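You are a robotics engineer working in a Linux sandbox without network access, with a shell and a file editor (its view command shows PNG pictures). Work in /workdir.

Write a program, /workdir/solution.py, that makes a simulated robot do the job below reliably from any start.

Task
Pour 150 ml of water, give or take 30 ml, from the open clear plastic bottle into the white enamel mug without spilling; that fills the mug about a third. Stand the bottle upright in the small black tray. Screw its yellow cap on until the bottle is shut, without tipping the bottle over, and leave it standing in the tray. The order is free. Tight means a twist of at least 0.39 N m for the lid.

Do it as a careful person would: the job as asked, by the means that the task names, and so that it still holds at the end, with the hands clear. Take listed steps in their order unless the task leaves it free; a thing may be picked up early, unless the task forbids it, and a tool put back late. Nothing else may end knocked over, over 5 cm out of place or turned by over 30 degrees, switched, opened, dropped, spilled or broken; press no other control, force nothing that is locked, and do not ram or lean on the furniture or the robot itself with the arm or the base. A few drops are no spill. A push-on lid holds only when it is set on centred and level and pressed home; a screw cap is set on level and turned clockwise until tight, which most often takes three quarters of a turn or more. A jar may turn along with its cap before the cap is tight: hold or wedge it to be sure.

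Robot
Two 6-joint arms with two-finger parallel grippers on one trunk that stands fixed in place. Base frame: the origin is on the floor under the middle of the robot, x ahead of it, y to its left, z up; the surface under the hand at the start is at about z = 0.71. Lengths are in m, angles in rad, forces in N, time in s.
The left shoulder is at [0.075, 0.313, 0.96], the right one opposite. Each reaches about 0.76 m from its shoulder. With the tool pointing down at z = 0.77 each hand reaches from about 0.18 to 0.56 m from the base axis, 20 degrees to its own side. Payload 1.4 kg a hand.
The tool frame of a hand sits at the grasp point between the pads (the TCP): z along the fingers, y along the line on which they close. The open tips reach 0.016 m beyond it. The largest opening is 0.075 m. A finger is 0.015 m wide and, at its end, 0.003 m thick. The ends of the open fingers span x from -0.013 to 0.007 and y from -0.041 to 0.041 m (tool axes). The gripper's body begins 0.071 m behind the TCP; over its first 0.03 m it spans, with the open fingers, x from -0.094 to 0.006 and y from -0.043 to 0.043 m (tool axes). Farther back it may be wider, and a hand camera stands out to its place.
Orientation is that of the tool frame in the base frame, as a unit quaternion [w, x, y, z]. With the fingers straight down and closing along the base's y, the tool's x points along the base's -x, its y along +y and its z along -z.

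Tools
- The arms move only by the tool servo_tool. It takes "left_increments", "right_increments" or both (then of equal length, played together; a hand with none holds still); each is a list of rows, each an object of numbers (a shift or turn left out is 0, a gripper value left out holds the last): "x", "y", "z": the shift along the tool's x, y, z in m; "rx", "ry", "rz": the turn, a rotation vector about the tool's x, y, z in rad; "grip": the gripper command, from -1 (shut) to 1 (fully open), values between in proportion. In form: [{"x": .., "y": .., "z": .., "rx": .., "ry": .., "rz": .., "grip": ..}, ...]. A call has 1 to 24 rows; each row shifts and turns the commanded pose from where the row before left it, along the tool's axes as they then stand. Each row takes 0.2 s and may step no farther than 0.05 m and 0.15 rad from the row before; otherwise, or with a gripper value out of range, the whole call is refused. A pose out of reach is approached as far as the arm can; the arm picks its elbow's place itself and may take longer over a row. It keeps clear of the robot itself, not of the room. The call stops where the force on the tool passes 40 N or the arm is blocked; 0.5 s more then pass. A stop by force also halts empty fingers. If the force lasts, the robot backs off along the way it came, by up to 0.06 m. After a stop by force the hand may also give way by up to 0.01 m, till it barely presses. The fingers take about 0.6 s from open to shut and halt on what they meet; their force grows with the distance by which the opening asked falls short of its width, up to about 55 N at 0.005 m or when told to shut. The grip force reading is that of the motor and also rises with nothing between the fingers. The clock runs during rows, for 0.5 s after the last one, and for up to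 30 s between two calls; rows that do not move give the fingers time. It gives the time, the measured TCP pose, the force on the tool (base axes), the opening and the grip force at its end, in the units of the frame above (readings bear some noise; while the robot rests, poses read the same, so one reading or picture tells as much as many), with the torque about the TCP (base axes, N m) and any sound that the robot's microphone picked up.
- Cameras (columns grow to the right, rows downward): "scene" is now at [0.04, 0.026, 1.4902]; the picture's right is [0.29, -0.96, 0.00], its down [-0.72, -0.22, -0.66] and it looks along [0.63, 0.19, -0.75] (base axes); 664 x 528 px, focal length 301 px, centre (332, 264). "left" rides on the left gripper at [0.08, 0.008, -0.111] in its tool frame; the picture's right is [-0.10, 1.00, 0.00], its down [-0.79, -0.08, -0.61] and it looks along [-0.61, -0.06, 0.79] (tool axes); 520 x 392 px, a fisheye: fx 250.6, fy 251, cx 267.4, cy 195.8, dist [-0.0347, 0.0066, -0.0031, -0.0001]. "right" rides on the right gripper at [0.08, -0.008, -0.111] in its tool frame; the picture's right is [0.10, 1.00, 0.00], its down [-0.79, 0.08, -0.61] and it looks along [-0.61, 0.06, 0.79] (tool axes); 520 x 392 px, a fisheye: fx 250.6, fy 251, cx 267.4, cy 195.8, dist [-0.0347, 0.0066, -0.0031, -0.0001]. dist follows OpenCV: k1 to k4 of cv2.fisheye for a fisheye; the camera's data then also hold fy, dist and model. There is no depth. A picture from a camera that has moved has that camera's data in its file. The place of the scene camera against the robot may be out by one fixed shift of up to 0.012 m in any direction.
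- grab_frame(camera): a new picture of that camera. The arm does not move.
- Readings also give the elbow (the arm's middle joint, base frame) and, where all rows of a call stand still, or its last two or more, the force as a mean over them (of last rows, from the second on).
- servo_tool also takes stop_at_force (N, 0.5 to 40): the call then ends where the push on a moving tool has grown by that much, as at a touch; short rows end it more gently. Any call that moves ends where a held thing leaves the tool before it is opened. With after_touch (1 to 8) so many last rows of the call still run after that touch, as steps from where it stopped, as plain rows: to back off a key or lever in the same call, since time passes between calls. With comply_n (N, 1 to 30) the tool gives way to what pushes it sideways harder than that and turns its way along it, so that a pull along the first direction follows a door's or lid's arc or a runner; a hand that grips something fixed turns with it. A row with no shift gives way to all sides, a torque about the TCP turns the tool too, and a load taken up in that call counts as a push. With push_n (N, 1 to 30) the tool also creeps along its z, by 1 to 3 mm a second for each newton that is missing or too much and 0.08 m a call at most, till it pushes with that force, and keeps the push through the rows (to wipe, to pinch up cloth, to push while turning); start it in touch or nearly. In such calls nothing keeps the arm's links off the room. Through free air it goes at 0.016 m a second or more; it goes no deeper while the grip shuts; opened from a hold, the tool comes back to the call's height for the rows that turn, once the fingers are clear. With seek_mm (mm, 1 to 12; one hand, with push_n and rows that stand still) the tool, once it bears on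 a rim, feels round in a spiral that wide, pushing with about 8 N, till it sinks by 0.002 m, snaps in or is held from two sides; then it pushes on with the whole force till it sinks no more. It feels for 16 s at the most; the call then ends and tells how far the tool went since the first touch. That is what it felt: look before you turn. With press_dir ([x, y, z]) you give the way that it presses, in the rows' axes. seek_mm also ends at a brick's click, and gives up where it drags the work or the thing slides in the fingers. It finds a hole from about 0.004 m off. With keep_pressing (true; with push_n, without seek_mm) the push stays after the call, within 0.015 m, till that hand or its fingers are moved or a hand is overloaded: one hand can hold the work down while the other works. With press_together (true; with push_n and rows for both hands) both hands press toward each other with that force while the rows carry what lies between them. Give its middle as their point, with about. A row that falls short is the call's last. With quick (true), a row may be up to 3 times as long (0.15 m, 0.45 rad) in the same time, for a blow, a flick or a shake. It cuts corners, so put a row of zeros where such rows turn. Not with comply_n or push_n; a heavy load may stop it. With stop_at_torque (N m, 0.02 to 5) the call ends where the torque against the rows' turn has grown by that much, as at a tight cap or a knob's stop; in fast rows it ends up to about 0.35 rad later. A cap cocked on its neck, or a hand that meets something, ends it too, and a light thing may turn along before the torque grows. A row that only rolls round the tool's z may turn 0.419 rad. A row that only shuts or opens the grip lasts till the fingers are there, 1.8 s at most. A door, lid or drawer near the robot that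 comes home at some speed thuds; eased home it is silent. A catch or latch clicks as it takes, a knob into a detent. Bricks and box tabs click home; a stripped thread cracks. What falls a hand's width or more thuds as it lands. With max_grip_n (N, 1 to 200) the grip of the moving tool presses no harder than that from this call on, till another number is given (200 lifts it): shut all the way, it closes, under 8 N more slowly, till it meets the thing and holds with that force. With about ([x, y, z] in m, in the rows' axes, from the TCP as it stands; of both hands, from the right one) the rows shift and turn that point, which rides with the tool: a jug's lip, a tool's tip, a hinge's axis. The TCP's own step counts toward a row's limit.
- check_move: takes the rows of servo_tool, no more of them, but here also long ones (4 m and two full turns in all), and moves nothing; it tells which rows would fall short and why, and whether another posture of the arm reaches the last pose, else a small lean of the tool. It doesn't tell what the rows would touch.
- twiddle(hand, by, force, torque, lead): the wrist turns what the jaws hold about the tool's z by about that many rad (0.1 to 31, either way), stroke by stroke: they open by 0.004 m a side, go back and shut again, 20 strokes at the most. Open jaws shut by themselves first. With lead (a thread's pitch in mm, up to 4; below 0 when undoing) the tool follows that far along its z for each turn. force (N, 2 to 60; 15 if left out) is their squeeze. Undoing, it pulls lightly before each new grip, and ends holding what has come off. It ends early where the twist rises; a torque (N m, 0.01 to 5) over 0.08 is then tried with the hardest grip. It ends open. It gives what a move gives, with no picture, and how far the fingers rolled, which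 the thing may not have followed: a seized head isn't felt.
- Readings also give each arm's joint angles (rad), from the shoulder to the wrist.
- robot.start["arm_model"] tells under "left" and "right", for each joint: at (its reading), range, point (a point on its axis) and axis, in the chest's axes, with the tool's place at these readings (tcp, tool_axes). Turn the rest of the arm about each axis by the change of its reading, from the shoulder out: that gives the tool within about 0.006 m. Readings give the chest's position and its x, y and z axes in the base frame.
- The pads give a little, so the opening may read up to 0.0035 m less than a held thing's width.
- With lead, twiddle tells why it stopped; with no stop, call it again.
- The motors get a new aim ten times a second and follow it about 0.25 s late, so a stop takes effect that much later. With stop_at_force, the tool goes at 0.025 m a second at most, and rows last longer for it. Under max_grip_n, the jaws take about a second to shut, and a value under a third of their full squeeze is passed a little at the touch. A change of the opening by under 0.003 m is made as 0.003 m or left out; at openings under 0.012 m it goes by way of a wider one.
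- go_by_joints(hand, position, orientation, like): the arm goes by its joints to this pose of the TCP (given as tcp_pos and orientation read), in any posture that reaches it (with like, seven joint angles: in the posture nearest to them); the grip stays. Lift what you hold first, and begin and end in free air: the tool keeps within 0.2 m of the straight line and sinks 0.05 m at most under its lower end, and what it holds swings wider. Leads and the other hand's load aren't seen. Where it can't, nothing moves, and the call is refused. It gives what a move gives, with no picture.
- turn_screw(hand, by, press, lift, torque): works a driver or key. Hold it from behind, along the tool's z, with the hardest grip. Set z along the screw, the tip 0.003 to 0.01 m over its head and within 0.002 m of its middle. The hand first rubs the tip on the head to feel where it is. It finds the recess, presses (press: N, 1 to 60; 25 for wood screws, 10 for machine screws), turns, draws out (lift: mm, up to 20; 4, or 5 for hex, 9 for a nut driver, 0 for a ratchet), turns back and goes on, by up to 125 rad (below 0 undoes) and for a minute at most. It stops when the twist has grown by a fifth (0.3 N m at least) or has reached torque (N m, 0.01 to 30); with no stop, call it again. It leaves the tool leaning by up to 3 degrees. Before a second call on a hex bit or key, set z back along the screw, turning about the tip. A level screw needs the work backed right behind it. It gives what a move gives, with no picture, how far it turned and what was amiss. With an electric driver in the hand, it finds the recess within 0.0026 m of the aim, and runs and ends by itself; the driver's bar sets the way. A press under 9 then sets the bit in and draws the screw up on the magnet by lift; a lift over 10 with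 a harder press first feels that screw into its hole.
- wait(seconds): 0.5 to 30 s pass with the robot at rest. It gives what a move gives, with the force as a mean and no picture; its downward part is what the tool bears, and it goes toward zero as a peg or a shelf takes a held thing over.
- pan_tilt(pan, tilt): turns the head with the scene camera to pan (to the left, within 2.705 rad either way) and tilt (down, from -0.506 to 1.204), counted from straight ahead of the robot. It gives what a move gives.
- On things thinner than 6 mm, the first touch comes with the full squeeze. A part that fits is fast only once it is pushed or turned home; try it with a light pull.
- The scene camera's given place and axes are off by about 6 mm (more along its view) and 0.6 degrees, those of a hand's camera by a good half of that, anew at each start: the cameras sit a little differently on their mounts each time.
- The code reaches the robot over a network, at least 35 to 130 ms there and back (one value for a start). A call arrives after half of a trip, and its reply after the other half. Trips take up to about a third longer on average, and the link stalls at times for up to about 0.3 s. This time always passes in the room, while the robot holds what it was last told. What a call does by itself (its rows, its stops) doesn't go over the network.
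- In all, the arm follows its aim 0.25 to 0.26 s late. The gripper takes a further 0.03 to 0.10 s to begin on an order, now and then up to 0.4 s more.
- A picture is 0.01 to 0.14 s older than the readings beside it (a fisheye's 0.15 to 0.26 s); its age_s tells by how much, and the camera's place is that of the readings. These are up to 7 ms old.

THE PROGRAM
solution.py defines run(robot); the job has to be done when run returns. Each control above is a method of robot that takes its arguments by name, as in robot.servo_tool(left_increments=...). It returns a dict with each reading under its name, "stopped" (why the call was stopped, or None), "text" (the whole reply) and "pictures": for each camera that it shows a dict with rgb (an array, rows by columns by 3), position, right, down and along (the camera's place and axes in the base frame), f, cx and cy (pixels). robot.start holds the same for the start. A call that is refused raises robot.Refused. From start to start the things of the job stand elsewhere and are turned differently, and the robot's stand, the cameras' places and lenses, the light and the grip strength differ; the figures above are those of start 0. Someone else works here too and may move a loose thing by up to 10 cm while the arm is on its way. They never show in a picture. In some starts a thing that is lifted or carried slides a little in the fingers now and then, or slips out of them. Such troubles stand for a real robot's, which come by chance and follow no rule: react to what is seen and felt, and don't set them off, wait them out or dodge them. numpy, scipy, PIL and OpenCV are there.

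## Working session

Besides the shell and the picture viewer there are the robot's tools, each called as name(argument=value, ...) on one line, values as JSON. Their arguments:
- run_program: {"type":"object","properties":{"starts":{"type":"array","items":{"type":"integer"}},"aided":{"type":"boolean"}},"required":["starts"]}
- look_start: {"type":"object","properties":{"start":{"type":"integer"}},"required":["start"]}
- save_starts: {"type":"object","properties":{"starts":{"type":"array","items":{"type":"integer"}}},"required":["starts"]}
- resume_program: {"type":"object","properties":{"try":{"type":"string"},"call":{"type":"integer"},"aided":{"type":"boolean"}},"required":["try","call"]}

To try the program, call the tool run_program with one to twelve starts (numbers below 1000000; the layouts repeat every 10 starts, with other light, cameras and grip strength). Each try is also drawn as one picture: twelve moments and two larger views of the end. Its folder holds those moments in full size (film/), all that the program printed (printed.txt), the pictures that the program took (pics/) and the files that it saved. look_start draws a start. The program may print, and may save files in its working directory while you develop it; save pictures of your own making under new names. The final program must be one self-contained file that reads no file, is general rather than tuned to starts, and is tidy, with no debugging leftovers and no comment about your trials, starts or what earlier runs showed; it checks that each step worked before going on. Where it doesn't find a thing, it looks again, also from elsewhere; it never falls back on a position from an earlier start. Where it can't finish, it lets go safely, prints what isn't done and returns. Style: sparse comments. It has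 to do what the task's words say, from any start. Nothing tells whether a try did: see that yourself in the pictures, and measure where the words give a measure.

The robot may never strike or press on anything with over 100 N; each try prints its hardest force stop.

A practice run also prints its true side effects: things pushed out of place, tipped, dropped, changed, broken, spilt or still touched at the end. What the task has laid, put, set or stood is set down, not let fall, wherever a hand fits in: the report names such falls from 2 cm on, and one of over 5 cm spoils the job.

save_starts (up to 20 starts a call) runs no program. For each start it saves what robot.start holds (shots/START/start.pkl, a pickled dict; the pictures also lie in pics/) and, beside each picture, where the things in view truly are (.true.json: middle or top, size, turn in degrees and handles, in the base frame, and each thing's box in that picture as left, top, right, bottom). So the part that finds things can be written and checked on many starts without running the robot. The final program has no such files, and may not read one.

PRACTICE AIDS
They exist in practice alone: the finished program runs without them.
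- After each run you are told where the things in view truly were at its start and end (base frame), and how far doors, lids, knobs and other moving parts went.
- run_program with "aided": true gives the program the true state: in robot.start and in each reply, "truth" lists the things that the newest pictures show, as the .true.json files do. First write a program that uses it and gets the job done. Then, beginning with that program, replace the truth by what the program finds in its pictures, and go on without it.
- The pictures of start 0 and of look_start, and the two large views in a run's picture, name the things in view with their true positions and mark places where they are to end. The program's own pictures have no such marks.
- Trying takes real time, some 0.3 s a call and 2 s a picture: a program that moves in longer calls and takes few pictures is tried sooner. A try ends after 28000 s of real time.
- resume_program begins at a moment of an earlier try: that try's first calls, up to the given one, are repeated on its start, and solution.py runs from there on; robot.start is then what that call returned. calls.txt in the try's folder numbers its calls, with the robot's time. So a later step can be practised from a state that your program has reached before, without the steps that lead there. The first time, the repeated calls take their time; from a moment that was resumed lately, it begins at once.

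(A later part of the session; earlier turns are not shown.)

```bash
cd /workdir; ls; ls dev; wc -l dev/*.py; cat dev/base.py dev/dims.py dev/cam.py
```

```text
dev
pics
runs
shots
solution.py
start0
arm.py
arm0.py
base.py
cal.pkl
cal.py
cal2.pkl
cal2.py
cam.py
d.py
dims.py
e1.py
e10.py
e2.py
e3.py
e4.py
e5.py
e6.py
e7.py
e8.py
e9.py
ex.py
kin0.py
m0.png
m1.png
mk.sh
mkr.sh
mont.py
q.py
reach.py
rig0.py
t1.py
t2.py
vis.py
  114 dev/arm.py
   76 dev/arm0.py
   92 dev/base.py
   69 dev/cal.py
   48 dev/cal2.py
   60 dev/cam.py
   18 dev/d.py
    7 dev/dims.py
   25 dev/e1.py
   24 dev/e10.py
   71 dev/e2.py
   22 dev/e3.py
   31 dev/e4.py
   64 dev/e5.py
   32 dev/e6.py
   33 dev/e7.py
   32 dev/e8.py
   18 dev/e9.py
   57 dev/ex.py
   19 dev/kin0.py
   26 dev/mont.py
    8 dev/q.py
   34 dev/reach.py
   36 dev/rig0.py
   23 dev/t1.py
   17 dev/t2.py
  215 dev/vis.py
 1271 total
import time
import cv2
import numpy as np
from scipy import ndimage
from scipy.optimize import least_squares
from scipy.spatial.transform import Rotation

UP = np.array([0.0, 0.0, 1.0])
DEG = np.pi / 180
LEVEL_TOOL = np.array([[0.0, 0.0, 1.0], [0.0, 1.0, 0.0], [-1.0, 0.0, 0.0]])

SHOULDER, UPPER_ARM, FOREARM, WRIST = 0.02, 0.264, (0.245, 0.06), 0.074
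HAND = np.array([0.044, 0.0, 0.1663])
JOINT_LOW = np.array([-2.5, -1.536, 0.035, -1.536, -1.536, -2.059])
JOINT_HIGH = np.array([2.5, 2.059, 3.054, 1.536, 1.536, 2.059])


def unit(v):
    v = np.asarray(v, float)
    return v / np.linalg.norm(v, axis=-1, keepdims=True)


def turn(vector):
    return Rotation.from_rotvec(vector).as_matrix()


def turn_vector(matrix):
    return Rotation.from_matrix(matrix).as_rotvec()


def heading(angle):
    return np.stack([np.cos(angle), np.sin(angle), 0.0 * angle], -1)


def pose(position, axes=np.eye(3)):
    t = np.eye(4)
    t[:3, :3], t[:3, 3] = axes, position
    return t


def apply(t, points):
    return np.asarray(points) @ t[:3, :3].T + t[:3, 3]


def inverse(t):
    return pose(-t[:3, :3].T @ t[:3, 3], t[:3, :3].T)


def shifted(t, shift):
    return pose(t[:3, 3] + shift, t[:3, :3])


def turned_about(t, point, vector):
    r = turn(vector)
    return pose(point + r @ (t[:3, 3] - point), r @ t[:3, :3])


def tool_axes(yaw, pitch, roll=0.0):
    return turn(yaw * UP) @ turn([0, pitch, 0]) @ turn([roll, 0, 0]) @ LEVEL_TOOL


def blend(a, b, s):
    r = a[:3, :3] @ turn(s * turn_vector(a[:3, :3].T @ b[:3, :3]))
    return pose((1 - s) * a[:3, 3] + s * b[:3, 3], r)


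def joints_for(base, t):
    w = t[:3, 3] - t[:3, :3] @ HAND - base
    yaw = np.arctan2(w[1], w[0])
    m = turn(-yaw * UP) @ t[:3, :3] @ LEVEL_TOOL.T
    pitch, swing, roll = np.arctan2(-m[2, 0], m[0, 0]), np.arcsin(np.clip(m[1, 0], -1, 1)), np.arctan2(-m[1, 2], m[1, 1])
    out, up = np.hypot(w[0], w[1]) - SHOULDER - WRIST * np.cos(pitch), w[2] + WRIST * np.sin(pitch)
    span, fore = np.hypot(out, up), np.hypot(*FOREARM)
    slack = UPPER_ARM + fore - span
    span = np.clip(span, 0.02, UPPER_ARM + fore)
    at_shoulder = np.arccos(np.clip((UPPER_ARM ** 2 + span ** 2 - fore ** 2) / (2 * UPPER_ARM * span), -1, 1))
    at_elbow = np.arccos(np.clip((UPPER_ARM ** 2 + fore ** 2 - span ** 2) / (2 * UPPER_ARM * fore), -1, 1))
    lean = np.arctan2(out, up) - at_shoulder
    elbow = np.pi - at_elbow + np.arctan2(FOREARM[1], FOREARM[0])
    q = np.array([yaw, lean, elbow, pitch - (lean + elbow - np.pi / 2), swing, roll])
    return q, min(slack, 0.1 * np.min(q - JOINT_LOW), 0.1 * np.min(JOINT_HIGH - q))


def chain(base, q):
    t = pose(base, turn(q[0] * UP)) @ pose([SHOULDER, 0, 0], turn([0, q[1], 0]))
    frames = [t]
    for offset, vector in (([0, 0, UPPER_ARM], [0, q[2] - np.pi / 2, 0]), ([FOREARM[0], 0, FOREARM[1]], [0, q[3], 0]),
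                           ([WRIST, 0, 0], [0, 0, q[4]]), ([0, 0, 0], [q[5], 0, 0])):
        t = t @ pose(offset, turn(vector))
        frames.append(t)
    frames.append(t @ pose(LEVEL_TOOL @ HAND, LEVEL_TOOL))
    return frames

TABLE = 0.71
BOTTLE_RADIUS, BOTTLE_HEIGHT, LABEL_FOOT, LABEL_LINE = 0.0327, 0.213, 0.0618, 0.1108
RING_RADIUS, RING_HEIGHT, RING_HALF = 0.0153, 0.1987, (0.0006, 0.0022)
MUG_RIM, RIM_HALF, MUG_WALL, MUG_HEIGHT = 0.043, 0.0016, 0.0406, 0.08
CAP_RADIUS, CAP_TOP, CAP_HEIGHT = 0.0151, 0.0145, 0.012
TRAY_HALF, TRAY_HEIGHT, TRAY_WALL, TRAY_FLOOR = (0.075, 0.065), 0.03, 0.0035, 0.0035


class View:
    def __init__(self, picture, place=None):
        self.rgb = picture['rgb']
        axes = np.array([picture['right'], picture['down'], picture['along']], float).T
        self.place = pose(picture['position'], Rotation.from_matrix(axes).as_matrix()) if place is None else place
        self.focal = np.array([picture['f'], picture.get('fy', picture['f'])], float)
        self.centre = np.array([picture['cx'], picture['cy']], float) - 0.5
        self.dist = np.array(picture['dist'], float) if picture.get('model') == 'fisheye' else None
        self.cache = {}

    def maps(self, blur):
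        if blur not in self.cache:
            self.cache[blur] = colour_maps(self.rgb, blur)
        return self.cache[blur]

    def inside(self, pixels, margin=2):
        return ((pixels > margin) & (pixels < np.array(self.rgb.shape[1::-1]) - 1 - margin)).all(-1)

    @property
    def eye(self):
        return self.place[:3, 3]

    def bend(self, angle):
        a2 = angle * angle
        return angle * (1 + a2 * (self.dist[0] + a2 * (self.dist[1] + a2 * (self.dist[2] + a2 * self.dist[3]))))

    def project(self, points):
        p = (np.asarray(points) - self.eye) @ self.place[:3, :3]
        if self.dist is None:
            return p[..., :2] / np.maximum(p[..., 2:], 1e-3) * self.focal + self.centre
        r = np.maximum(np.linalg.norm(p[..., :2], axis=-1, keepdims=True), 1e-9)
        return p[..., :2] / r * self.bend(np.minimum(np.arctan2(r, p[..., 2:]), 1.6)) * self.focal + self.centre

    def rays(self, pixels):
        m = (np.asarray(pixels, float) - self.centre) / self.focal
        if self.dist is None:
            return unit(np.concatenate([m, np.ones_like(m[..., :1])], -1)) @ self.place[:3, :3].T
        r = np.maximum(np.linalg.norm(m, axis=-1, keepdims=True), 1e-9)
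        angle = r.copy()
        for _ in range(8):
            angle = angle + r - self.bend(angle)
        return np.concatenate([m / r * np.sin(angle), np.cos(angle)], -1) @ self.place[:3, :3].T

    def on_level(self, pixels, height):
        d = self.rays(pixels)
        return self.eye + d * (height - self.eye[2]) / np.minimum(d[..., 2:], -1e-3)

    def sample(self, image, pixels):
        p = np.asarray(pixels, np.float32).reshape(-1, 2)
        pad = -len(p) % 1024
        grid = np.concatenate([p, np.zeros((pad, 2), np.float32)]).reshape(-1, 1024, 2)
        out = cv2.remap(image, grid, None, cv2.INTER_LINEAR, borderMode=cv2.BORDER_REPLICATE)
        return out.reshape(-1, *image.shape[2:])[:len(p)].reshape(*np.shape(pixels)[:-1], *image.shape[2:])


def circle(radius, height, count=48):
    a = np.arange(count) * 2 * np.pi / count
    return np.stack([radius * np.cos(a), radius * np.sin(a), np.full(count, float(height))], -1)
```

```bash
cd /workdir; cat dev/vis.py dev/arm.py
```

```text
LIGHT, GREEN, YELLOW, BLUE = range(4)


def colour_maps(rgb, blur):
    r, g, b = cv2.split(cv2.GaussianBlur(rgb.astype(np.float32), (0, 0), blur))
    grey = (r + g + b) / 3
    return cv2.merge([grey, g - np.maximum(r, b), np.minimum(r, g) - b, b - (r + g) / 2])


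class Outline:
    """Edges of a thing in its own frame; across each, one colour map falls by about `step` going outward."""

    def __init__(self):
        self.rows, self.groups = [], 0

    def add(self, points, tangents, outward, colour, step, pad=0.0, joins=False):
        self.groups += not joins
        pads = np.broadcast_to(pad, len(points))
        for p, t, o, w in zip(*np.broadcast_arrays(points, tangents, outward), pads):
            self.rows.append([*p, *t, *o, colour, step, w, self.groups - 1])
        return self

    def arc(self, radius, height, angles, lift, colour, step, joins=False):
        out = heading(angles)
        return self.add(radius * out + height * UP, np.cross(UP, out), lift * UP, colour, step, joins=joins)

    def band(self, radius, height, angles, eye, half, sides, colour, step, joins=False):
        """A thin hoop, `half` being half its thickness and half its height; side 1 is its outer edge in the picture."""
        out = heading(angles)
        points, tangents = radius * out + height * UP, np.cross(UP, out)
        across = unit(np.cross(tangents, eye - points)) * (1 if eye[2] > height else -1)
        pad = np.hypot(half[0] * (across * out).sum(1), half[1] * across[:, 2])
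        for k, side in enumerate(sides):
            self.add(points, tangents, side * across, colour, step, pad, joins or k > 0)
        return self

    def flanks(self, radius, heights, eye, colour, step, joins=False):
        a = np.arccos(min(radius / np.hypot(*eye[:2]), 0.9))
        for s in (1, -1):
            self.add(radius * heading(s * a) + np.outer(heights, UP), UP, heading(s * a), colour, step, joins=joins or s < 0)
        return self

    def trace(self, view, places):
        e = np.array(self.rows)
        axes = np.swapaxes(places[..., :3, :3], -1, -2)
        points = e[:, :3] @ axes + places[..., None, :3, 3]
        pixels = view.project(points)
        along = view.project(points + 1e-3 * e[:, 3:6] @ axes) - pixels
        outward = view.project(points + 1e-3 * e[:, 6:9] @ axes) - pixels
        normals = unit(along[..., ::-1] * [1, -1] + 1e-9)
        normals *= np.where((normals * outward).sum(-1, keepdims=True) < 0, -1, 1)
        pad = e[:, 11] * view.focal[0] / np.linalg.norm(points - view.eye, axis=-1)
        return pixels + normals * np.where(pad > 0, np.hypot(pad, 0.8), 0)[..., None], normals

    def contrast(self, view, pixels, normals, blur, slide=0.0):
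        e = np.array(self.rows)
        maps, at = view.maps(blur), pixels + slide * normals
        fall = view.sample(maps, at - 1.3 * blur * normals) - view.sample(maps, at + 1.3 * blur * normals)
        light = view.sample(view.maps(2.5), pixels)[..., LIGHT] + 20
        return fall[..., np.arange(len(e)), e[:, 9].astype(int)] / light / e[:, 10] * view.inside(at)

    def group_means(self, values):
        member = np.array(self.rows)[:, 12, None] == np.arange(self.groups)
        return values @ (member / np.maximum(member.sum(0), 1))

    def score(self, view, places, blur):
        means = self.group_means(np.tanh(self.contrast(view, *self.trace(view, places), blur)))
        return np.exp(np.log(np.maximum(means, 0.02)).mean(-1))


def spaced(half_angle, count, middle=0.0):
    return middle + np.linspace(-half_angle, half_angle, count)


def around(count):
    return (np.arange(count) + 0.5) * 2 * np.pi / count


def ring_outline(eye, n):
    o = Outline().band(RING_RADIUS, RING_HEIGHT, spaced(1.25, n // 2), eye, RING_HALF, (1, -1), YELLOW, 0.25)
    if abs(eye[2] - RING_HEIGHT) < 0.35 * np.hypot(*eye[:2]):
        return o.flanks(RING_RADIUS + RING_HALF[0], RING_HEIGHT + spaced(0.0008, n // 6 + 1), eye, YELLOW, 0.15, joins=True)
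    ends = np.r_[spaced(0.3, n // 6 + 1, 1.6), spaced(0.3, n // 6 + 1, -1.6)]
    return o.band(RING_RADIUS, RING_HEIGHT, ends, eye, RING_HALF, (1,), YELLOW, 0.15, joins=True)


def label_outline(eye, n, o=None):
    near = spaced(np.arccos(min(BOTTLE_RADIUS / np.hypot(*eye[:2]), 0.9)) - 0.3, n)
    o = (o or Outline()).arc(BOTTLE_RADIUS, LABEL_FOOT, near, -1, GREEN, 0.2)
    o.band(BOTTLE_RADIUS, LABEL_LINE, near[::2], eye, (0, 0.0007), (1, -1), GREEN, 0.1, joins=True)
    return o.flanks(BOTTLE_RADIUS, np.linspace(LABEL_FOOT + 0.021, LABEL_LINE - 0.004, n // 2), eye, LIGHT, 0.25)


def bottle_outline(eye, n):
    return label_outline(eye, n, ring_outline(eye, n))


def mug_outline(eye, n):
    rim = MUG_RIM, MUG_HEIGHT - RIM_HALF
    o = Outline().band(*rim, around(n), eye, (RIM_HALF, RIM_HALF), (-1,), LIGHT, -0.25)
    o.band(*rim, spaced(1.0, n // 2), eye, (RIM_HALF, RIM_HALF), (1,), LIGHT, -0.25, joins=True)
    o.band(*rim, around(n), eye, (RIM_HALF, RIM_HALF), (1, -1), BLUE, 0.04)
    return o.flanks(MUG_WALL, np.linspace(0.02, 0.055, n // 4 + 1), eye, LIGHT, 0.2)


def cap_outline(eye, n):
    o = Outline().flanks(CAP_RADIUS, np.linspace(0.003, CAP_HEIGHT - 0.004, n // 4 + 1), eye, YELLOW, 0.3)
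    o.arc(CAP_RADIUS, 0, spaced(1.1, n // 2, 0 if eye[2] > 0 else np.pi), -1, YELLOW, 0.3)
    return o.arc(CAP_TOP, CAP_HEIGHT, spaced(1.1, n // 2, np.pi if eye[2] > CAP_HEIGHT else 0), 1, YELLOW, 0.3)


def tray_outline(eye, n):
    o = Outline()
    for k in range(4):
        out, along = heading(k * np.pi / 2), heading((k + 1) * np.pi / 2)
        half, reach = TRAY_HALF[k % 2], TRAY_HALF[1 - k % 2] - 0.02
        line = np.outer(np.linspace(-reach, reach, n // 2), along)
        if eye @ out > half:
            o.add(line + half * out, along, out, LIGHT, -0.3)
            o.add(line + half * out + TRAY_HEIGHT * UP, along, UP, LIGHT, -0.3, joins=True)
        else:
            o.add(line + (half - TRAY_WALL) * out + TRAY_FLOOR * UP, along, -out, LIGHT, -0.3)
            o.add(line + (half - TRAY_WALL) * out + TRAY_HEIGHT * UP, along, UP, LIGHT, -0.3, joins=True)
    return o


def facing(place, eye):
    local = apply(inverse(place), eye)
    return place @ pose([0, 0, 0], turn(np.arctan2(local[1], local[0]) * UP))


def outline_at(shape, place, eye, n):
    if shape is not tray_outline:
        place = facing(place, eye)
    return shape(apply(inverse(place), eye), n), place


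def refine(view, shape, place, slack, lean, reaches=(6, 3, 2, 1.5), anchor=None, pivot=0.0):
    """Fits the outline to the picture's edges. slack (m) and lean (rad, per axis) say how far it may leave anchor."""
    anchor = place if anchor is None else anchor
    for reach in reaches:
        outline, start = outline_at(shape, place, view.eye, 24)
        pixels, normals = outline.trace(view, start)
        steps = np.arange(-reach, reach + 0.01, 0.25)
        contrast = outline.contrast(view, pixels, normals, 0.7 if reach < 4 else 1.2, steps[:, None, None])
        peak = (contrast * np.exp(-0.3 * (steps[:, None] / reach) ** 2)).argmax(0)
        index = np.arange(len(peak))
        lobe = np.maximum(contrast - 0.75 * contrast[peak, index], 0) * (np.abs(steps[:, None] - steps[peak]) <= 1.5) + 1e-9
        found = pixels + ((lobe * steps[:, None]).sum(0) / lobe.sum(0))[:, None] * normals
        weight = np.clip(1.4 * contrast[peak, index] - 0.4, 0, 1) * (peak > 0) * (peak < len(steps) - 1)
        middle = apply(place, pivot * UP)

        def moved(x, t):
            return shifted(turned_about(t, middle, x[3:] * 0.05), x[:3] * 0.01)

        def misfit(x):
            return ((outline.trace(view, moved(x, start))[0] - found) * normals).sum(-1)

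        def cost(x):
            e, t, soft = misfit(x), moved(x, place), max(0.25 * reach, 0.5)
            prior = np.r_[(apply(t, pivot * UP) - apply(anchor, pivot * UP)) / slack,
                          turn_vector(t[:3, :3] @ anchor[:3, :3].T) / lean]
            return np.r_[weight * np.sign(e) * soft * np.sqrt(np.log1p((e / soft) ** 2)) / 0.7, prior]

        x = least_squares(cost, np.zeros(6), method='lm', max_nfev=120).x
        place, support = moved(x, place), outline.group_means(weight * (np.abs(misfit(x)) < 1.0))
    return place, support


def search(view, shape, places, blur, count=3):
    """The best few of many candidate places, well apart from each other."""
    outline, start = outline_at(shape, places[len(places) // 2], view.eye, 10)
    tried = places.copy()
    if shape is not tray_outline:
        local = np.einsum('kji,kj->ki', places[:, :3, :3], view.eye - places[:, :3, 3])
        tried[:, :3, :3] = places[:, :3, :3] @ turn(np.outer(np.arctan2(local[:, 1], local[:, 0]), UP))
    scores = np.concatenate([outline.score(view, part, blur) for part in np.array_split(tried, len(tried) // 2000 + 1)])
    best = []
    for _ in range(count):
        k = scores.argmax()
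        best.append((scores[k], places[k]))
        scores = np.where(np.linalg.norm(places[:, :3, 3] - places[k, :3, 3], axis=1) < 0.02, 0, scores)
    return best


def spread_over(place, offsets):
    places = np.tile(place, (len(offsets), 1, 1))
    places[:, :3, 3] += offsets
    return places


def grid(*ranges):
    return np.stack(np.meshgrid(*ranges, indexing='ij'), -1).reshape(-1, len(ranges))


def locate(view, shape, guess, spread, lean, pivot=0.0, tries=4000):
    """Looks for the thing within spread (m) and lean (rad) of guess; gives its place and how well each part is seen."""
    random = np.random.default_rng(0)
    outline, start = outline_at(shape, guess, view.eye, 12)
    middle, spread, lean = apply(guess, pivot * UP), np.ones(3) * spread, np.ones(3) * lean
    pixel = np.linalg.norm(middle - view.eye) / view.focal[0]
    x = np.c_[random.uniform(-1, 1, (tries, 3)) * spread, random.normal(size=(tries, 3)) * lean * 0.7]
    for blur in (2.5, 2.5, 1.8, 1.2, 1.2):
        turns = turn(x[:, 3:])
        places = np.tile(np.eye(4), (len(x), 1, 1))
        places[:, :3, :3], places[:, :3, 3] = turns @ start[:3, :3], middle + x[:, :3] + turns @ (start[:3, 3] - middle)
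        means = outline.group_means(np.tanh(outline.contrast(view, *outline.trace(view, places), blur)))
        scores = np.sqrt(np.maximum(means, 0)).mean(-1) - 0.01 * (x ** 2 / np.r_[spread, lean] ** 2).sum(-1)
        order = np.argsort(-scores)[:25]
        steps = random.normal(size=(1000, 6)) * np.r_[np.minimum(spread / 3, blur * pixel), lean * blur / 8]
        steps[:, :3] += np.outer(random.normal(size=1000), unit(middle - view.eye)) * min(spread.min() / 3, 3 * blur * pixel)
        x = np.r_[x[order], np.repeat(x[order], 40, 0) + steps]
    return refine(view, shape, places[order[0]], spread, lean, (3, 2, 1.5), start, pivot)


STIFFNESS = np.array([70.0, 70.0, 70.0, 11.0, 10.0, 10.0])
FRICTION_LAG = np.array([3.0, 9.0, 7.5, 7.0, 7.0, 5.0]) * 1e-3


def jacobian(base, q):
    frames = chain(base, q)
    axes = np.array([UP] + [f[:3, k] for f, k in zip(frames, (1, 1, 1, 2, 0))])
    points = np.array([base] + [f[:3, 3] for f in frames[:5]])
    return np.c_[np.cross(axes, frames[-1][:3, 3] - points), axes].T


def gap(a, b):
    return np.linalg.norm(a[:3, 3] - b[:3, 3]), np.linalg.norm(turn_vector(a[:3, :3].T @ b[:3, :3]))


class Arm:
    """Commands run ahead of the wanted pose by what the soft joints lose to friction and load."""

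    def __init__(self, rig, side):
        self.rig, self.side = rig, side
        shoulder = rig.state['arm_model'][side]['point'][0]
        self.base = np.array(rig.state['chest position']) + [shoulder[0], shoulder[1], 0.0]
        self.aim = self.goal = self.tool
        self.lag, self.bias = np.zeros(6), np.zeros(6)
        self.weight, self.load_point = 0.0, np.zeros(3)

    def read(self, name):
        return self.rig.state[self.side + '_' + name]

    @property
    def tool(self):
        w, x, y, z = self.read('orientation')
        return pose(self.read('tcp_pos'), Rotation.from_quat([x, y, z, w]).as_matrix())

    def joints(self, t):
        return joints_for(self.base, t)[0]

    def bearing(self, p):
        return np.arctan2(p[1] - self.base[1], p[0] - self.base[0])

    def sag(self, q):
        lever = chain(self.base, q)[-1][:3, :3] @ self.load_point
        return jacobian(self.base, q).T @ np.r_[UP, np.cross(lever, UP)] / STIFFNESS

    def strain(self):
        return self.joints(self.aim) - self.joints(self.tool) - self.lag

    def borne(self):
        sag = self.sag(self.joints(self.tool))
        return sag @ self.strain() / (sag @ sag)

    def move(self, *poses, speed=0.2, rate=0.6, weight=None, track=True, grip=None, **options):
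        last = self.tool if track else self.goal
        q = self.joints(last)
        if track:
            self.weight = self.borne() if self.weight else 0.0
            self.bias = self.strain() - self.weight * self.sag(q)
        weight = self.weight if weight is None else weight
        path = []
        for t in poses:
            far, turned = gap(last, t)
            count = int(np.ceil(max(far / speed, turned / rate, abs(weight - self.weight) / 6, 1e-6) / 0.2))
            path += [blend(last, t, (k + 1) / count) for k in range(count)]
            last = t
        rows = []
        for t, load in zip(path, np.linspace(self.weight, weight, len(path) + 1)[1:]):
            step = self.joints(t) - q
            q = q + step
            self.lag = np.clip(self.lag + 5 * step, -FRICTION_LAG, FRICTION_LAG)
            self.bias = self.bias * np.exp(-np.abs(step).max() / 0.3)
            rows += self.rows_to(chain(self.base, q + self.lag + self.bias + load * self.sag(q))[-1])
        self.goal, self.weight = last, weight
        if grip is not None:
            rows[0]['grip'] = grip
        return self.play(rows, **options)

    def rows_to(self, t):
        far, turned = gap(self.aim, t)
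        count, start, rows = int(max(far / 0.049, turned / 0.149)) + 1, self.aim, []
        for k in range(count):
            ahead = blend(start, t, (k + 1) / count)
            step = inverse(self.aim) @ ahead
            rows.append(dict(zip(('x', 'y', 'z', 'rx', 'ry', 'rz'), np.r_[step[:3, 3], turn_vector(step[:3, :3])].tolist())))
            self.aim = ahead
        return rows

    def play(self, rows, **options):
        for i in range(0, len(rows), 24):
            stopped = self.rig.call('servo_tool', **{self.side + '_increments': rows[i:i + 24]}, **options)['stopped']
            if stopped:
                print('STOPPED', self.side, stopped)
                q = self.joints(self.tool)
                self.goal, self.bias = self.tool, np.zeros(6)
                self.lag = np.clip(-self.weight * self.sag(q), -FRICTION_LAG, FRICTION_LAG)
                self.aim = chain(self.base, q + self.lag + self.weight * self.sag(q))[-1]
                return stopped

    def settle(self, t, within=0.0015, tries=3):
        for _ in range(tries):
            far, turned = gap(self.tool, t)
            if far + 0.05 * turned < within:
                break
            self.move(t, speed=0.05)

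    def jump(self, t):
        x, y, z, w = Rotation.from_matrix(t[:3, :3]).as_quat()
        self.rig.call('go_by_joints', hand=self.side, position=t[:3, 3].tolist(), orientation=[w, x, y, z])
        self.aim = self.goal = t
        self.lag = np.clip(self.joints(t) - self.joints(self.tool), -FRICTION_LAG, FRICTION_LAG)

    def grip(self, value, **options):
        return self.play([{'grip': value}], **options)
```

```bash
cd /workdir; cat dev/rig0.py dev/ex.py dev/e5.py dev/mk.sh dev/mkr.sh dev/mont.py dev/t1.py dev/d.py
```

```text
import pickle, json
np.set_printoptions(precision=4, suppress=True, linewidth=170)

class Rig:
    def __init__(self, robot):
        self.robot, self.state = robot, dict(robot.start)
        if 'arm_model' not in self.state:
            self.state['arm_model'] = {s: {'point': [[0.0601, y, 0]]} for s, y in (('left', 0.2999), ('right', -0.3001))}
        self.left, self.right = Arm(self, 'left'), Arm(self, 'right')
        self.shots, self.log = [], []

    def call(self, name, **args):
        r = getattr(self.robot, name)(**args)
        self.state.update(r)
        for line in r['text'].split('\n'):
            if line and not line.startswith(('left_', 'right_', 'chest', 'head', 'time_s', 'left joints', 'right joints', 'stops so')): print('   TEXT', line[:200])
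        if name == 'servo_tool':
            a = self.left if 'left_increments' in args else self.right
            self.log.append((a.side, r['time_s'], a.aim, a.tool, a.goal, a.lag.copy(), a.weight, a.load_point, a.read('ft_force'), a.read('wrist_torque')))
        return r

    def snap(self, camera, tag=''):
        r = self.robot.grab_frame(camera=camera)
        p = r['pictures'][camera]
        self.shots.append(dict(tag=tag, camera=camera, pic=p, truth=r.get('truth'), state={k: v for k, v in self.state.items() if k not in ('pictures', 'truth', 'text', 'arm_model')}))
        if r.get('truth'): self.state['truth'] = r['truth']
        return p

    def dump(self):
        pickle.dump(self.shots, open('shots.pkl', 'wb'))
        pickle.dump(self.log, open('log.pkl', 'wb'))
        pickle.dump({a.side: {k: v for k, v in a.__dict__.items() if k != 'rig'} for a in (self.left, self.right)}, open('arms.pkl', 'wb'))

    def true(self, name):
        return next((t for t in self.state['truth'] if t['name'] == name), None)

def say(rig, arm, tag=''):
    print(f"{tag:10s} t={rig.state['time_s']:.1f} {arm.side[0]} p", arm.tool[:3, 3], 'err', ((arm.tool[:3, 3] - arm.goal[:3, 3]) * 1000).round(1), (turn_vector(arm.tool[:3, :3] @ arm.goal[:3, :3].T) / DEG).round(1), f'W {arm.borne():.2f}', 'F', np.array(arm.read('ft_force')), 'T', np.array(arm.read('wrist_torque')), 'w', arm.read('gripper_width'), arm.read('gripper_force'), rig.state.get('stopped'), rig.state.get('sound', ''))

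def look(rig, arm, tag):
    rig.call('wait', seconds=0.5)
    return View(rig.snap(arm.side, tag))

def upright(place, yaw):
    z = place[:3, 2]
    y = unit(np.cross(z, heading(yaw)))
    return pose(place[:3, 3], np.array([np.cross(y, z), y, z]).T)

def tl(rig, *names):
    for n in names:
        t = rig.true(n)
        print('    ', n, None if t is None else {k: v for k, v in t.items() if k not in ('name', 'box', 'size')})

def CAPGRASP(p):
    ax = tool_axes(0, p * DEG)
    return pose(np.array([0, 0, 0.0025]) - ax @ [0.007, 0, 0.016], ax)
BOTGRASP = pose([0.004, 0, 0.108], tool_axes(0, 12 * DEG))

def take(rig, R, b, az):
    B = pose(b)
    for back, up, spread in ((0.15, 0.05, 0.04), (0.07, 0.01, 0.015)):
        G = upright(B, az) @ BOTGRASP
        if back == 0.15: R.move(shifted(G, -back * heading(az) + 0.15 * UP))
        R.move(shifted(G, -back * heading(az) + up * UP)); say(rig, R, 'look')
        B, sup = locate(look(rig, R, 'bottle'), bottle_outline, B, spread, 0.05 if back > .1 else 0.02, 0.13)
        print('bottle', B[:3, 3], B[:3, 2], sup)
    G = upright(B, az) @ BOTGRASP
    R.move(shifted(G, -0.045 * heading(az))); say(rig, R, 'pre'); R.settle(R.goal); say(rig, R, 'pre')
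    R.move(G, speed=0.06); say(rig, R, 'at'); R.settle(G); say(rig, R, 'at')
    look(rig, R, 'at')
    R.grip(-1, max_grip_n=30); say(rig, R, 'gripped')
    look(rig, R, 'held'); rig.snap('scene', 'held'); tl(rig, 'water bottle')
    return upright(B, az)

def restore(rig, blob):
    import base64
    for side, d in pickle.loads(base64.b64decode(blob)).items():
        getattr(rig, side).__dict__.update(d)

def wrench(a, point):
    q = a.joints(a.tool)
    w = np.linalg.solve(jacobian(a.base, q).T, STIFFNESS * a.strain())
    return np.r_[w[:3], w[3:] + np.cross(a.tool[:3, 3] - point, w[:3])]

def st(rig, tag):
    L, R = rig.left, rig.right
    rig.snap('left', tag)
    c, b = rig.true('lid'), rig.true('water bottle')
    p = L.tool[:3, 3]
    f = lambda v, n=0: ' '.join(f'{x:.{n}f}' for x in v)
    print(f"{tag:7s} z {p[2]:.4f} e {f((p - L.goal[:3, 3]) * 1000)} r {f(turn_vector(L.tool[:3, :3] @ L.goal[:3, :3].T) / DEG, 1)} sL {f(L.strain() * 1000)} sR {f(R.strain()[[0, 4]] * 1000)} T {L.read('wrist_torque')[2]} {R.read('wrist_torque')[2]} w {L.read('gripper_width')}",
          '| lid', c and (f(np.array(c['centre']) * 1000), c['yaw'], c['tilt']), b and (f(np.array(b['centre']) * 1000), b['yaw'], b['tilt']))

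def run(robot):
    rig = Rig(robot)
    L, R = rig.left, rig.right
    at = lambda n: np.array(rig.true(n)['centre']) * [1, 1, 0] + TABLE * UP
    b, c, tray = at('water bottle'), at('lid'), at('small tray')
    try:
        R.jump(pose([0.33, -0.40, 1.02], tool_axes(0, 50 * DEG)))
        L.jump(pose([0.33, 0.40, 1.02], tool_axes(0, 50 * DEG)))
        rig.call('pan_tilt', pan=0.05, tilt=0.9)
        rig.snap('scene', 'all')
        az = R.bearing(b)
        B = take(rig, R, b, az)
        inhand = inverse(R.tool) @ B
        R.load_point = apply(inhand, 0.07 * UP)
        G = R.tool
        R.move(G, weight=4.0); say(rig, R, 'tension')
        R.move(shifted(G, 0.09 * UP), shifted(G, 0.06 * UP), speed=0.12, track=False); say(rig, R, 'lifted')
        v = look(rig, R, 'lifted'); say(rig, R, 'lifted'); tl(rig, 'water bottle')
        az2 = R.bearing(tray) + 0.3
        Bt = pose(tray + B[:3, 3] - b + TRAY_FLOOR * UP, turn((az2 - az) * UP) @ B[:3, :3])
        for dz in (0.06,):
            R.move(shifted(Bt, dz * UP) @ inverse(inhand), speed=0.1); say(rig, R, 'bob')
        look(rig, R, 'over'); tl(rig, 'water bottle')
        R.move(shifted(Bt, 0.012 * UP) @ inverse(inhand), speed=0.05); say(rig, R, 'near')
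        look(rig, R, 'near'); tl(rig, 'water bottle')
        R.move(Bt @ inverse(inhand), speed=0.02, weight=2.5); say(rig, R, 'down')
        look(rig, R, 'down'); tl(rig, 'water bottle')
        R.move(pose(R.tool[:3, 3], R.goal[:3, :3]), weight=0, track=False); say(rig, R, 'rest')
        look(rig, R, 'rest'); tl(rig, 'water bottle')
        R.grip(1); say(rig, R, 'open')
        v = look(rig, R, 'open'); tl(rig, 'water bottle')
        B, sup = locate(v, label_outline, R.tool @ inhand, 0.008, 0.04, 0.09)
        print('bottle', B[:3, 3], B[:3, 2], sup)
        R.settle(upright(B, az2) @ BOTGRASP); say(rig, R, 'again')
        R.grip(-1, max_grip_n=30); say(rig, R, 'gripped')
        look(rig, R, 'stood'); tl(rig, 'water bottle')
        az = L.bearing(c) + 0.0
        C = pose(c)
        for back, spread in ((0.12, 0.03), (0.04, 0.012)):
            G = upright(pose(C[:3, 3]), az) @ CAPGRASP(50)
            T = G @ pose([0, 0, -back])
            if back == 0.12: L.move(shifted(T, 0.1 * UP), grip=0.4)
            L.move(T); say(rig, L, 'look')
            C, sup = locate(look(rig, L, 'cap'), cap_outline, pose(C[:3, 3]), spread, 0.02, 0.006)
            print('cap', C[:3, 3], C[:3, 2], sup)
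        G = upright(pose(C[:3, 3]), az) @ CAPGRASP(50)
        L.move(shifted(G, 0.004 * UP), speed=0.04); say(rig, L, 'at'); L.settle(G); say(rig, L, 'at')
        C, sup = locate(look(rig, L, 'at'), cap_outline, pose(C[:3, 3]), .005, 0.02, 0.006)
        print('cap', C[:3, 3], C[:3, 2], sup)
        L.grip(-1, max_grip_n=30); say(rig, L, 'gripped')
        look(rig, L, 'held'); tl(rig, 'lid')
        L.move(shifted(L.tool, 0.08 * UP), speed=0.1); say(rig, L, 'lifted')
        look(rig, L, 'lifted'); tl(rig, 'lid')
        az = L.bearing(tray) + 0.3
        T = pose(tray + 0.245 * UP, turn(az * UP)) @ CAPGRASP(50)
        L.move(shifted(T, -0.12 * heading(az) + 0.02 * UP)); say(rig, L, 'above')
        look(rig, L, 'above'); tl(rig, 'lid', 'water bottle')
        L.move(T); say(rig, L, 'above')
        look(rig, L, 'above'); tl(rig, 'lid', 'water bottle')
        rig.snap('scene', 'above'); rig.snap('right', 'above')
        rig.call('wait', seconds=0.5)
    finally:
        rig.dump()
cd /workdir; cat dev/base.py dev/dims.py dev/cam.py dev/vis.py dev/arm.py dev/rig0.py dev/ex.py dev/$1.py > solution.py
cd /workdir; sh dev/mk.sh $1; echo "BLOB = '$(base64 -w0 runs/$2/arms.pkl)'" >> solution.py; echo "$3" >> solution.py; python3 -c "import ast;ast.parse(open('solution.py').read())"
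import sys, pickle, cv2, numpy as np, glob
def mont(ims, cols, out='dev/m0.png'):
    h=max(i.shape[0] for i in ims); w=max(i.shape[1] for i in ims)
    rows=(len(ims)+cols-1)//cols
    M=np.zeros((rows*h,cols*w,3),np.uint8)
    for k,i in enumerate(ims):
        if i.ndim==2: i=np.dstack([i]*3)
        M[k//cols*h:k//cols*h+i.shape[0],k%cols*w:k%cols*w+i.shape[1]]=i
    cv2.imwrite(out,M)
def bgr(s,scale=1,crop=None,txt=None):
    im=(s['pic'] if 'pic' in s else s)['rgb'][:,:,::-1]
    if crop is not None:
        x0,y0,x1,y1=[int(v) for v in crop]; im=im[max(y0,0):y1,max(x0,0):x1]
    im=cv2.resize(np.ascontiguousarray(im),None,fx=scale,fy=scale,interpolation=cv2.INTER_CUBIC if scale>1 else cv2.INTER_AREA)
    cv2.putText(im,txt if txt is not None else s.get('tag',''),(5,18),0,.55,(0,255,255),2)
    return im
def load(run):
    r,_,st=str(run).partition(':')
    return pickle.load(open(glob.glob(f'runs/{int(r):03d}_start{st or "*"}/shots.pkl')[0],'rb'))
if __name__=='__main__':
    S=load(sys.argv[1])
    if len(sys.argv)==2:
        for i,s in enumerate(S): print(i,s['camera'],s['tag'])
    else:
        idx=eval(sys.argv[2]); cols=int(sys.argv[3]); sc=float(sys.argv[4]); crop=eval(sys.argv[5]) if len(sys.argv)>5 else None
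        mont([bgr(S[i],sc,crop,f"{i} {S[i]['tag']}") for i in idx],cols)
exec(open('dev/d.py').read())
ims=[]
for i in eval(sys.argv[1]):
    d=pickle.load(open(f'shots/{i}/start.pkl','rb'))
    T={t['name']:t for t in json.load(open(f'shots/{i}/pics/000_scene.true.json'))['things']}
    v=View(d['pictures']['scene'])
    c=v.project([.58,.03,.75]); off=(int(c[0])-95,int(c[1])-60)
    im=bgr(d['pictures']['scene'],2.5,(off[0],off[1],off[0]+190,off[1]+130),str(i))
    line=f'{i:2d} '
    for name,shape in (('water bottle',bottle_outline),('enamel mug',mug_outline),('lid',cap_outline),('small tray',tray_outline)):
        t0=time.time()
        if shape is tray_outline:
            g=grid(np.arange(.35,.9,.008),np.arange(-.45,.5,.008),[TABLE])
            best=sorted([b for a in np.arange(0,180,12)*DEG for b in search(v,shape,spread_over(pose([0,0,0],turn(a*UP)),g),1.2,2)],key=lambda b:-b[0])
            best=best[:1]+[b for b in best if np.linalg.norm(b[1][:3,3]-best[0][1][:3,3])>.03]
        else:
            best=search(v,shape,spread_over(np.eye(4),grid(np.arange(.35,.9,.004),np.arange(-.45,.5,.004),[TABLE])),0.9)
        p,sup=refine(v,shape,best[0][1],np.array([.02,.02,.0005]),np.array([.003,.003,.3]),(2,1.5,1.5))
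        overlay(im,v,shape,p,2.5,off)
        e=(p[:2,3]-T[name]['centre'][:2])*1000 if name in T else p[:2,3]*1000
        line+=f'| {best[0][0]:.2f} {best[1][0]:.2f} e {e[0]:4.0f} {e[1]:4.0f} s {sup.min():.2f} t{time.time()-t0:.1f}'
    print(line); ims.append(im)
mont(ims[:16],4)
import sys; sys.path.insert(0,'/workdir/dev')
exec(open('/workdir/dev/base.py').read()); exec(open('/workdir/dev/cam.py').read())
exec(open('/workdir/dev/dims.py').read()); exec(open('/workdir/dev/vis.py').read())
from mont import *
import json
np.set_printoptions(precision=4, suppress=True, linewidth=170)
def draw(im,px,sc,off=(0,0),col=(0,0,255),r=1):
    for p in np.reshape(px,(-1,2)):
        if np.all(np.isfinite(p)) and np.abs(p).max()<1e4: cv2.circle(im,(int(round((p[0]-off[0]+.5)*sc-.5)),int(round((p[1]-off[1]+.5)*sc-.5))),r,col,-1)
def tr(s,name):
    return next((t for t in s['truth'] if t['name']==name),None)
def tool_of(s,side):
    w,x,y,z=s['state'][side+'_orientation']
    return pose(s['state'][side+'_tcp_pos'],Rotation.from_quat([x,y,z,w]).as_matrix())

def overlay(im,v,shape,place,sc,off=(0,0),col=(0,0,255)):
    o,p=outline_at(shape,place,v.eye,24)
    draw(im,o.trace(v,p)[0],sc,off,col)
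```

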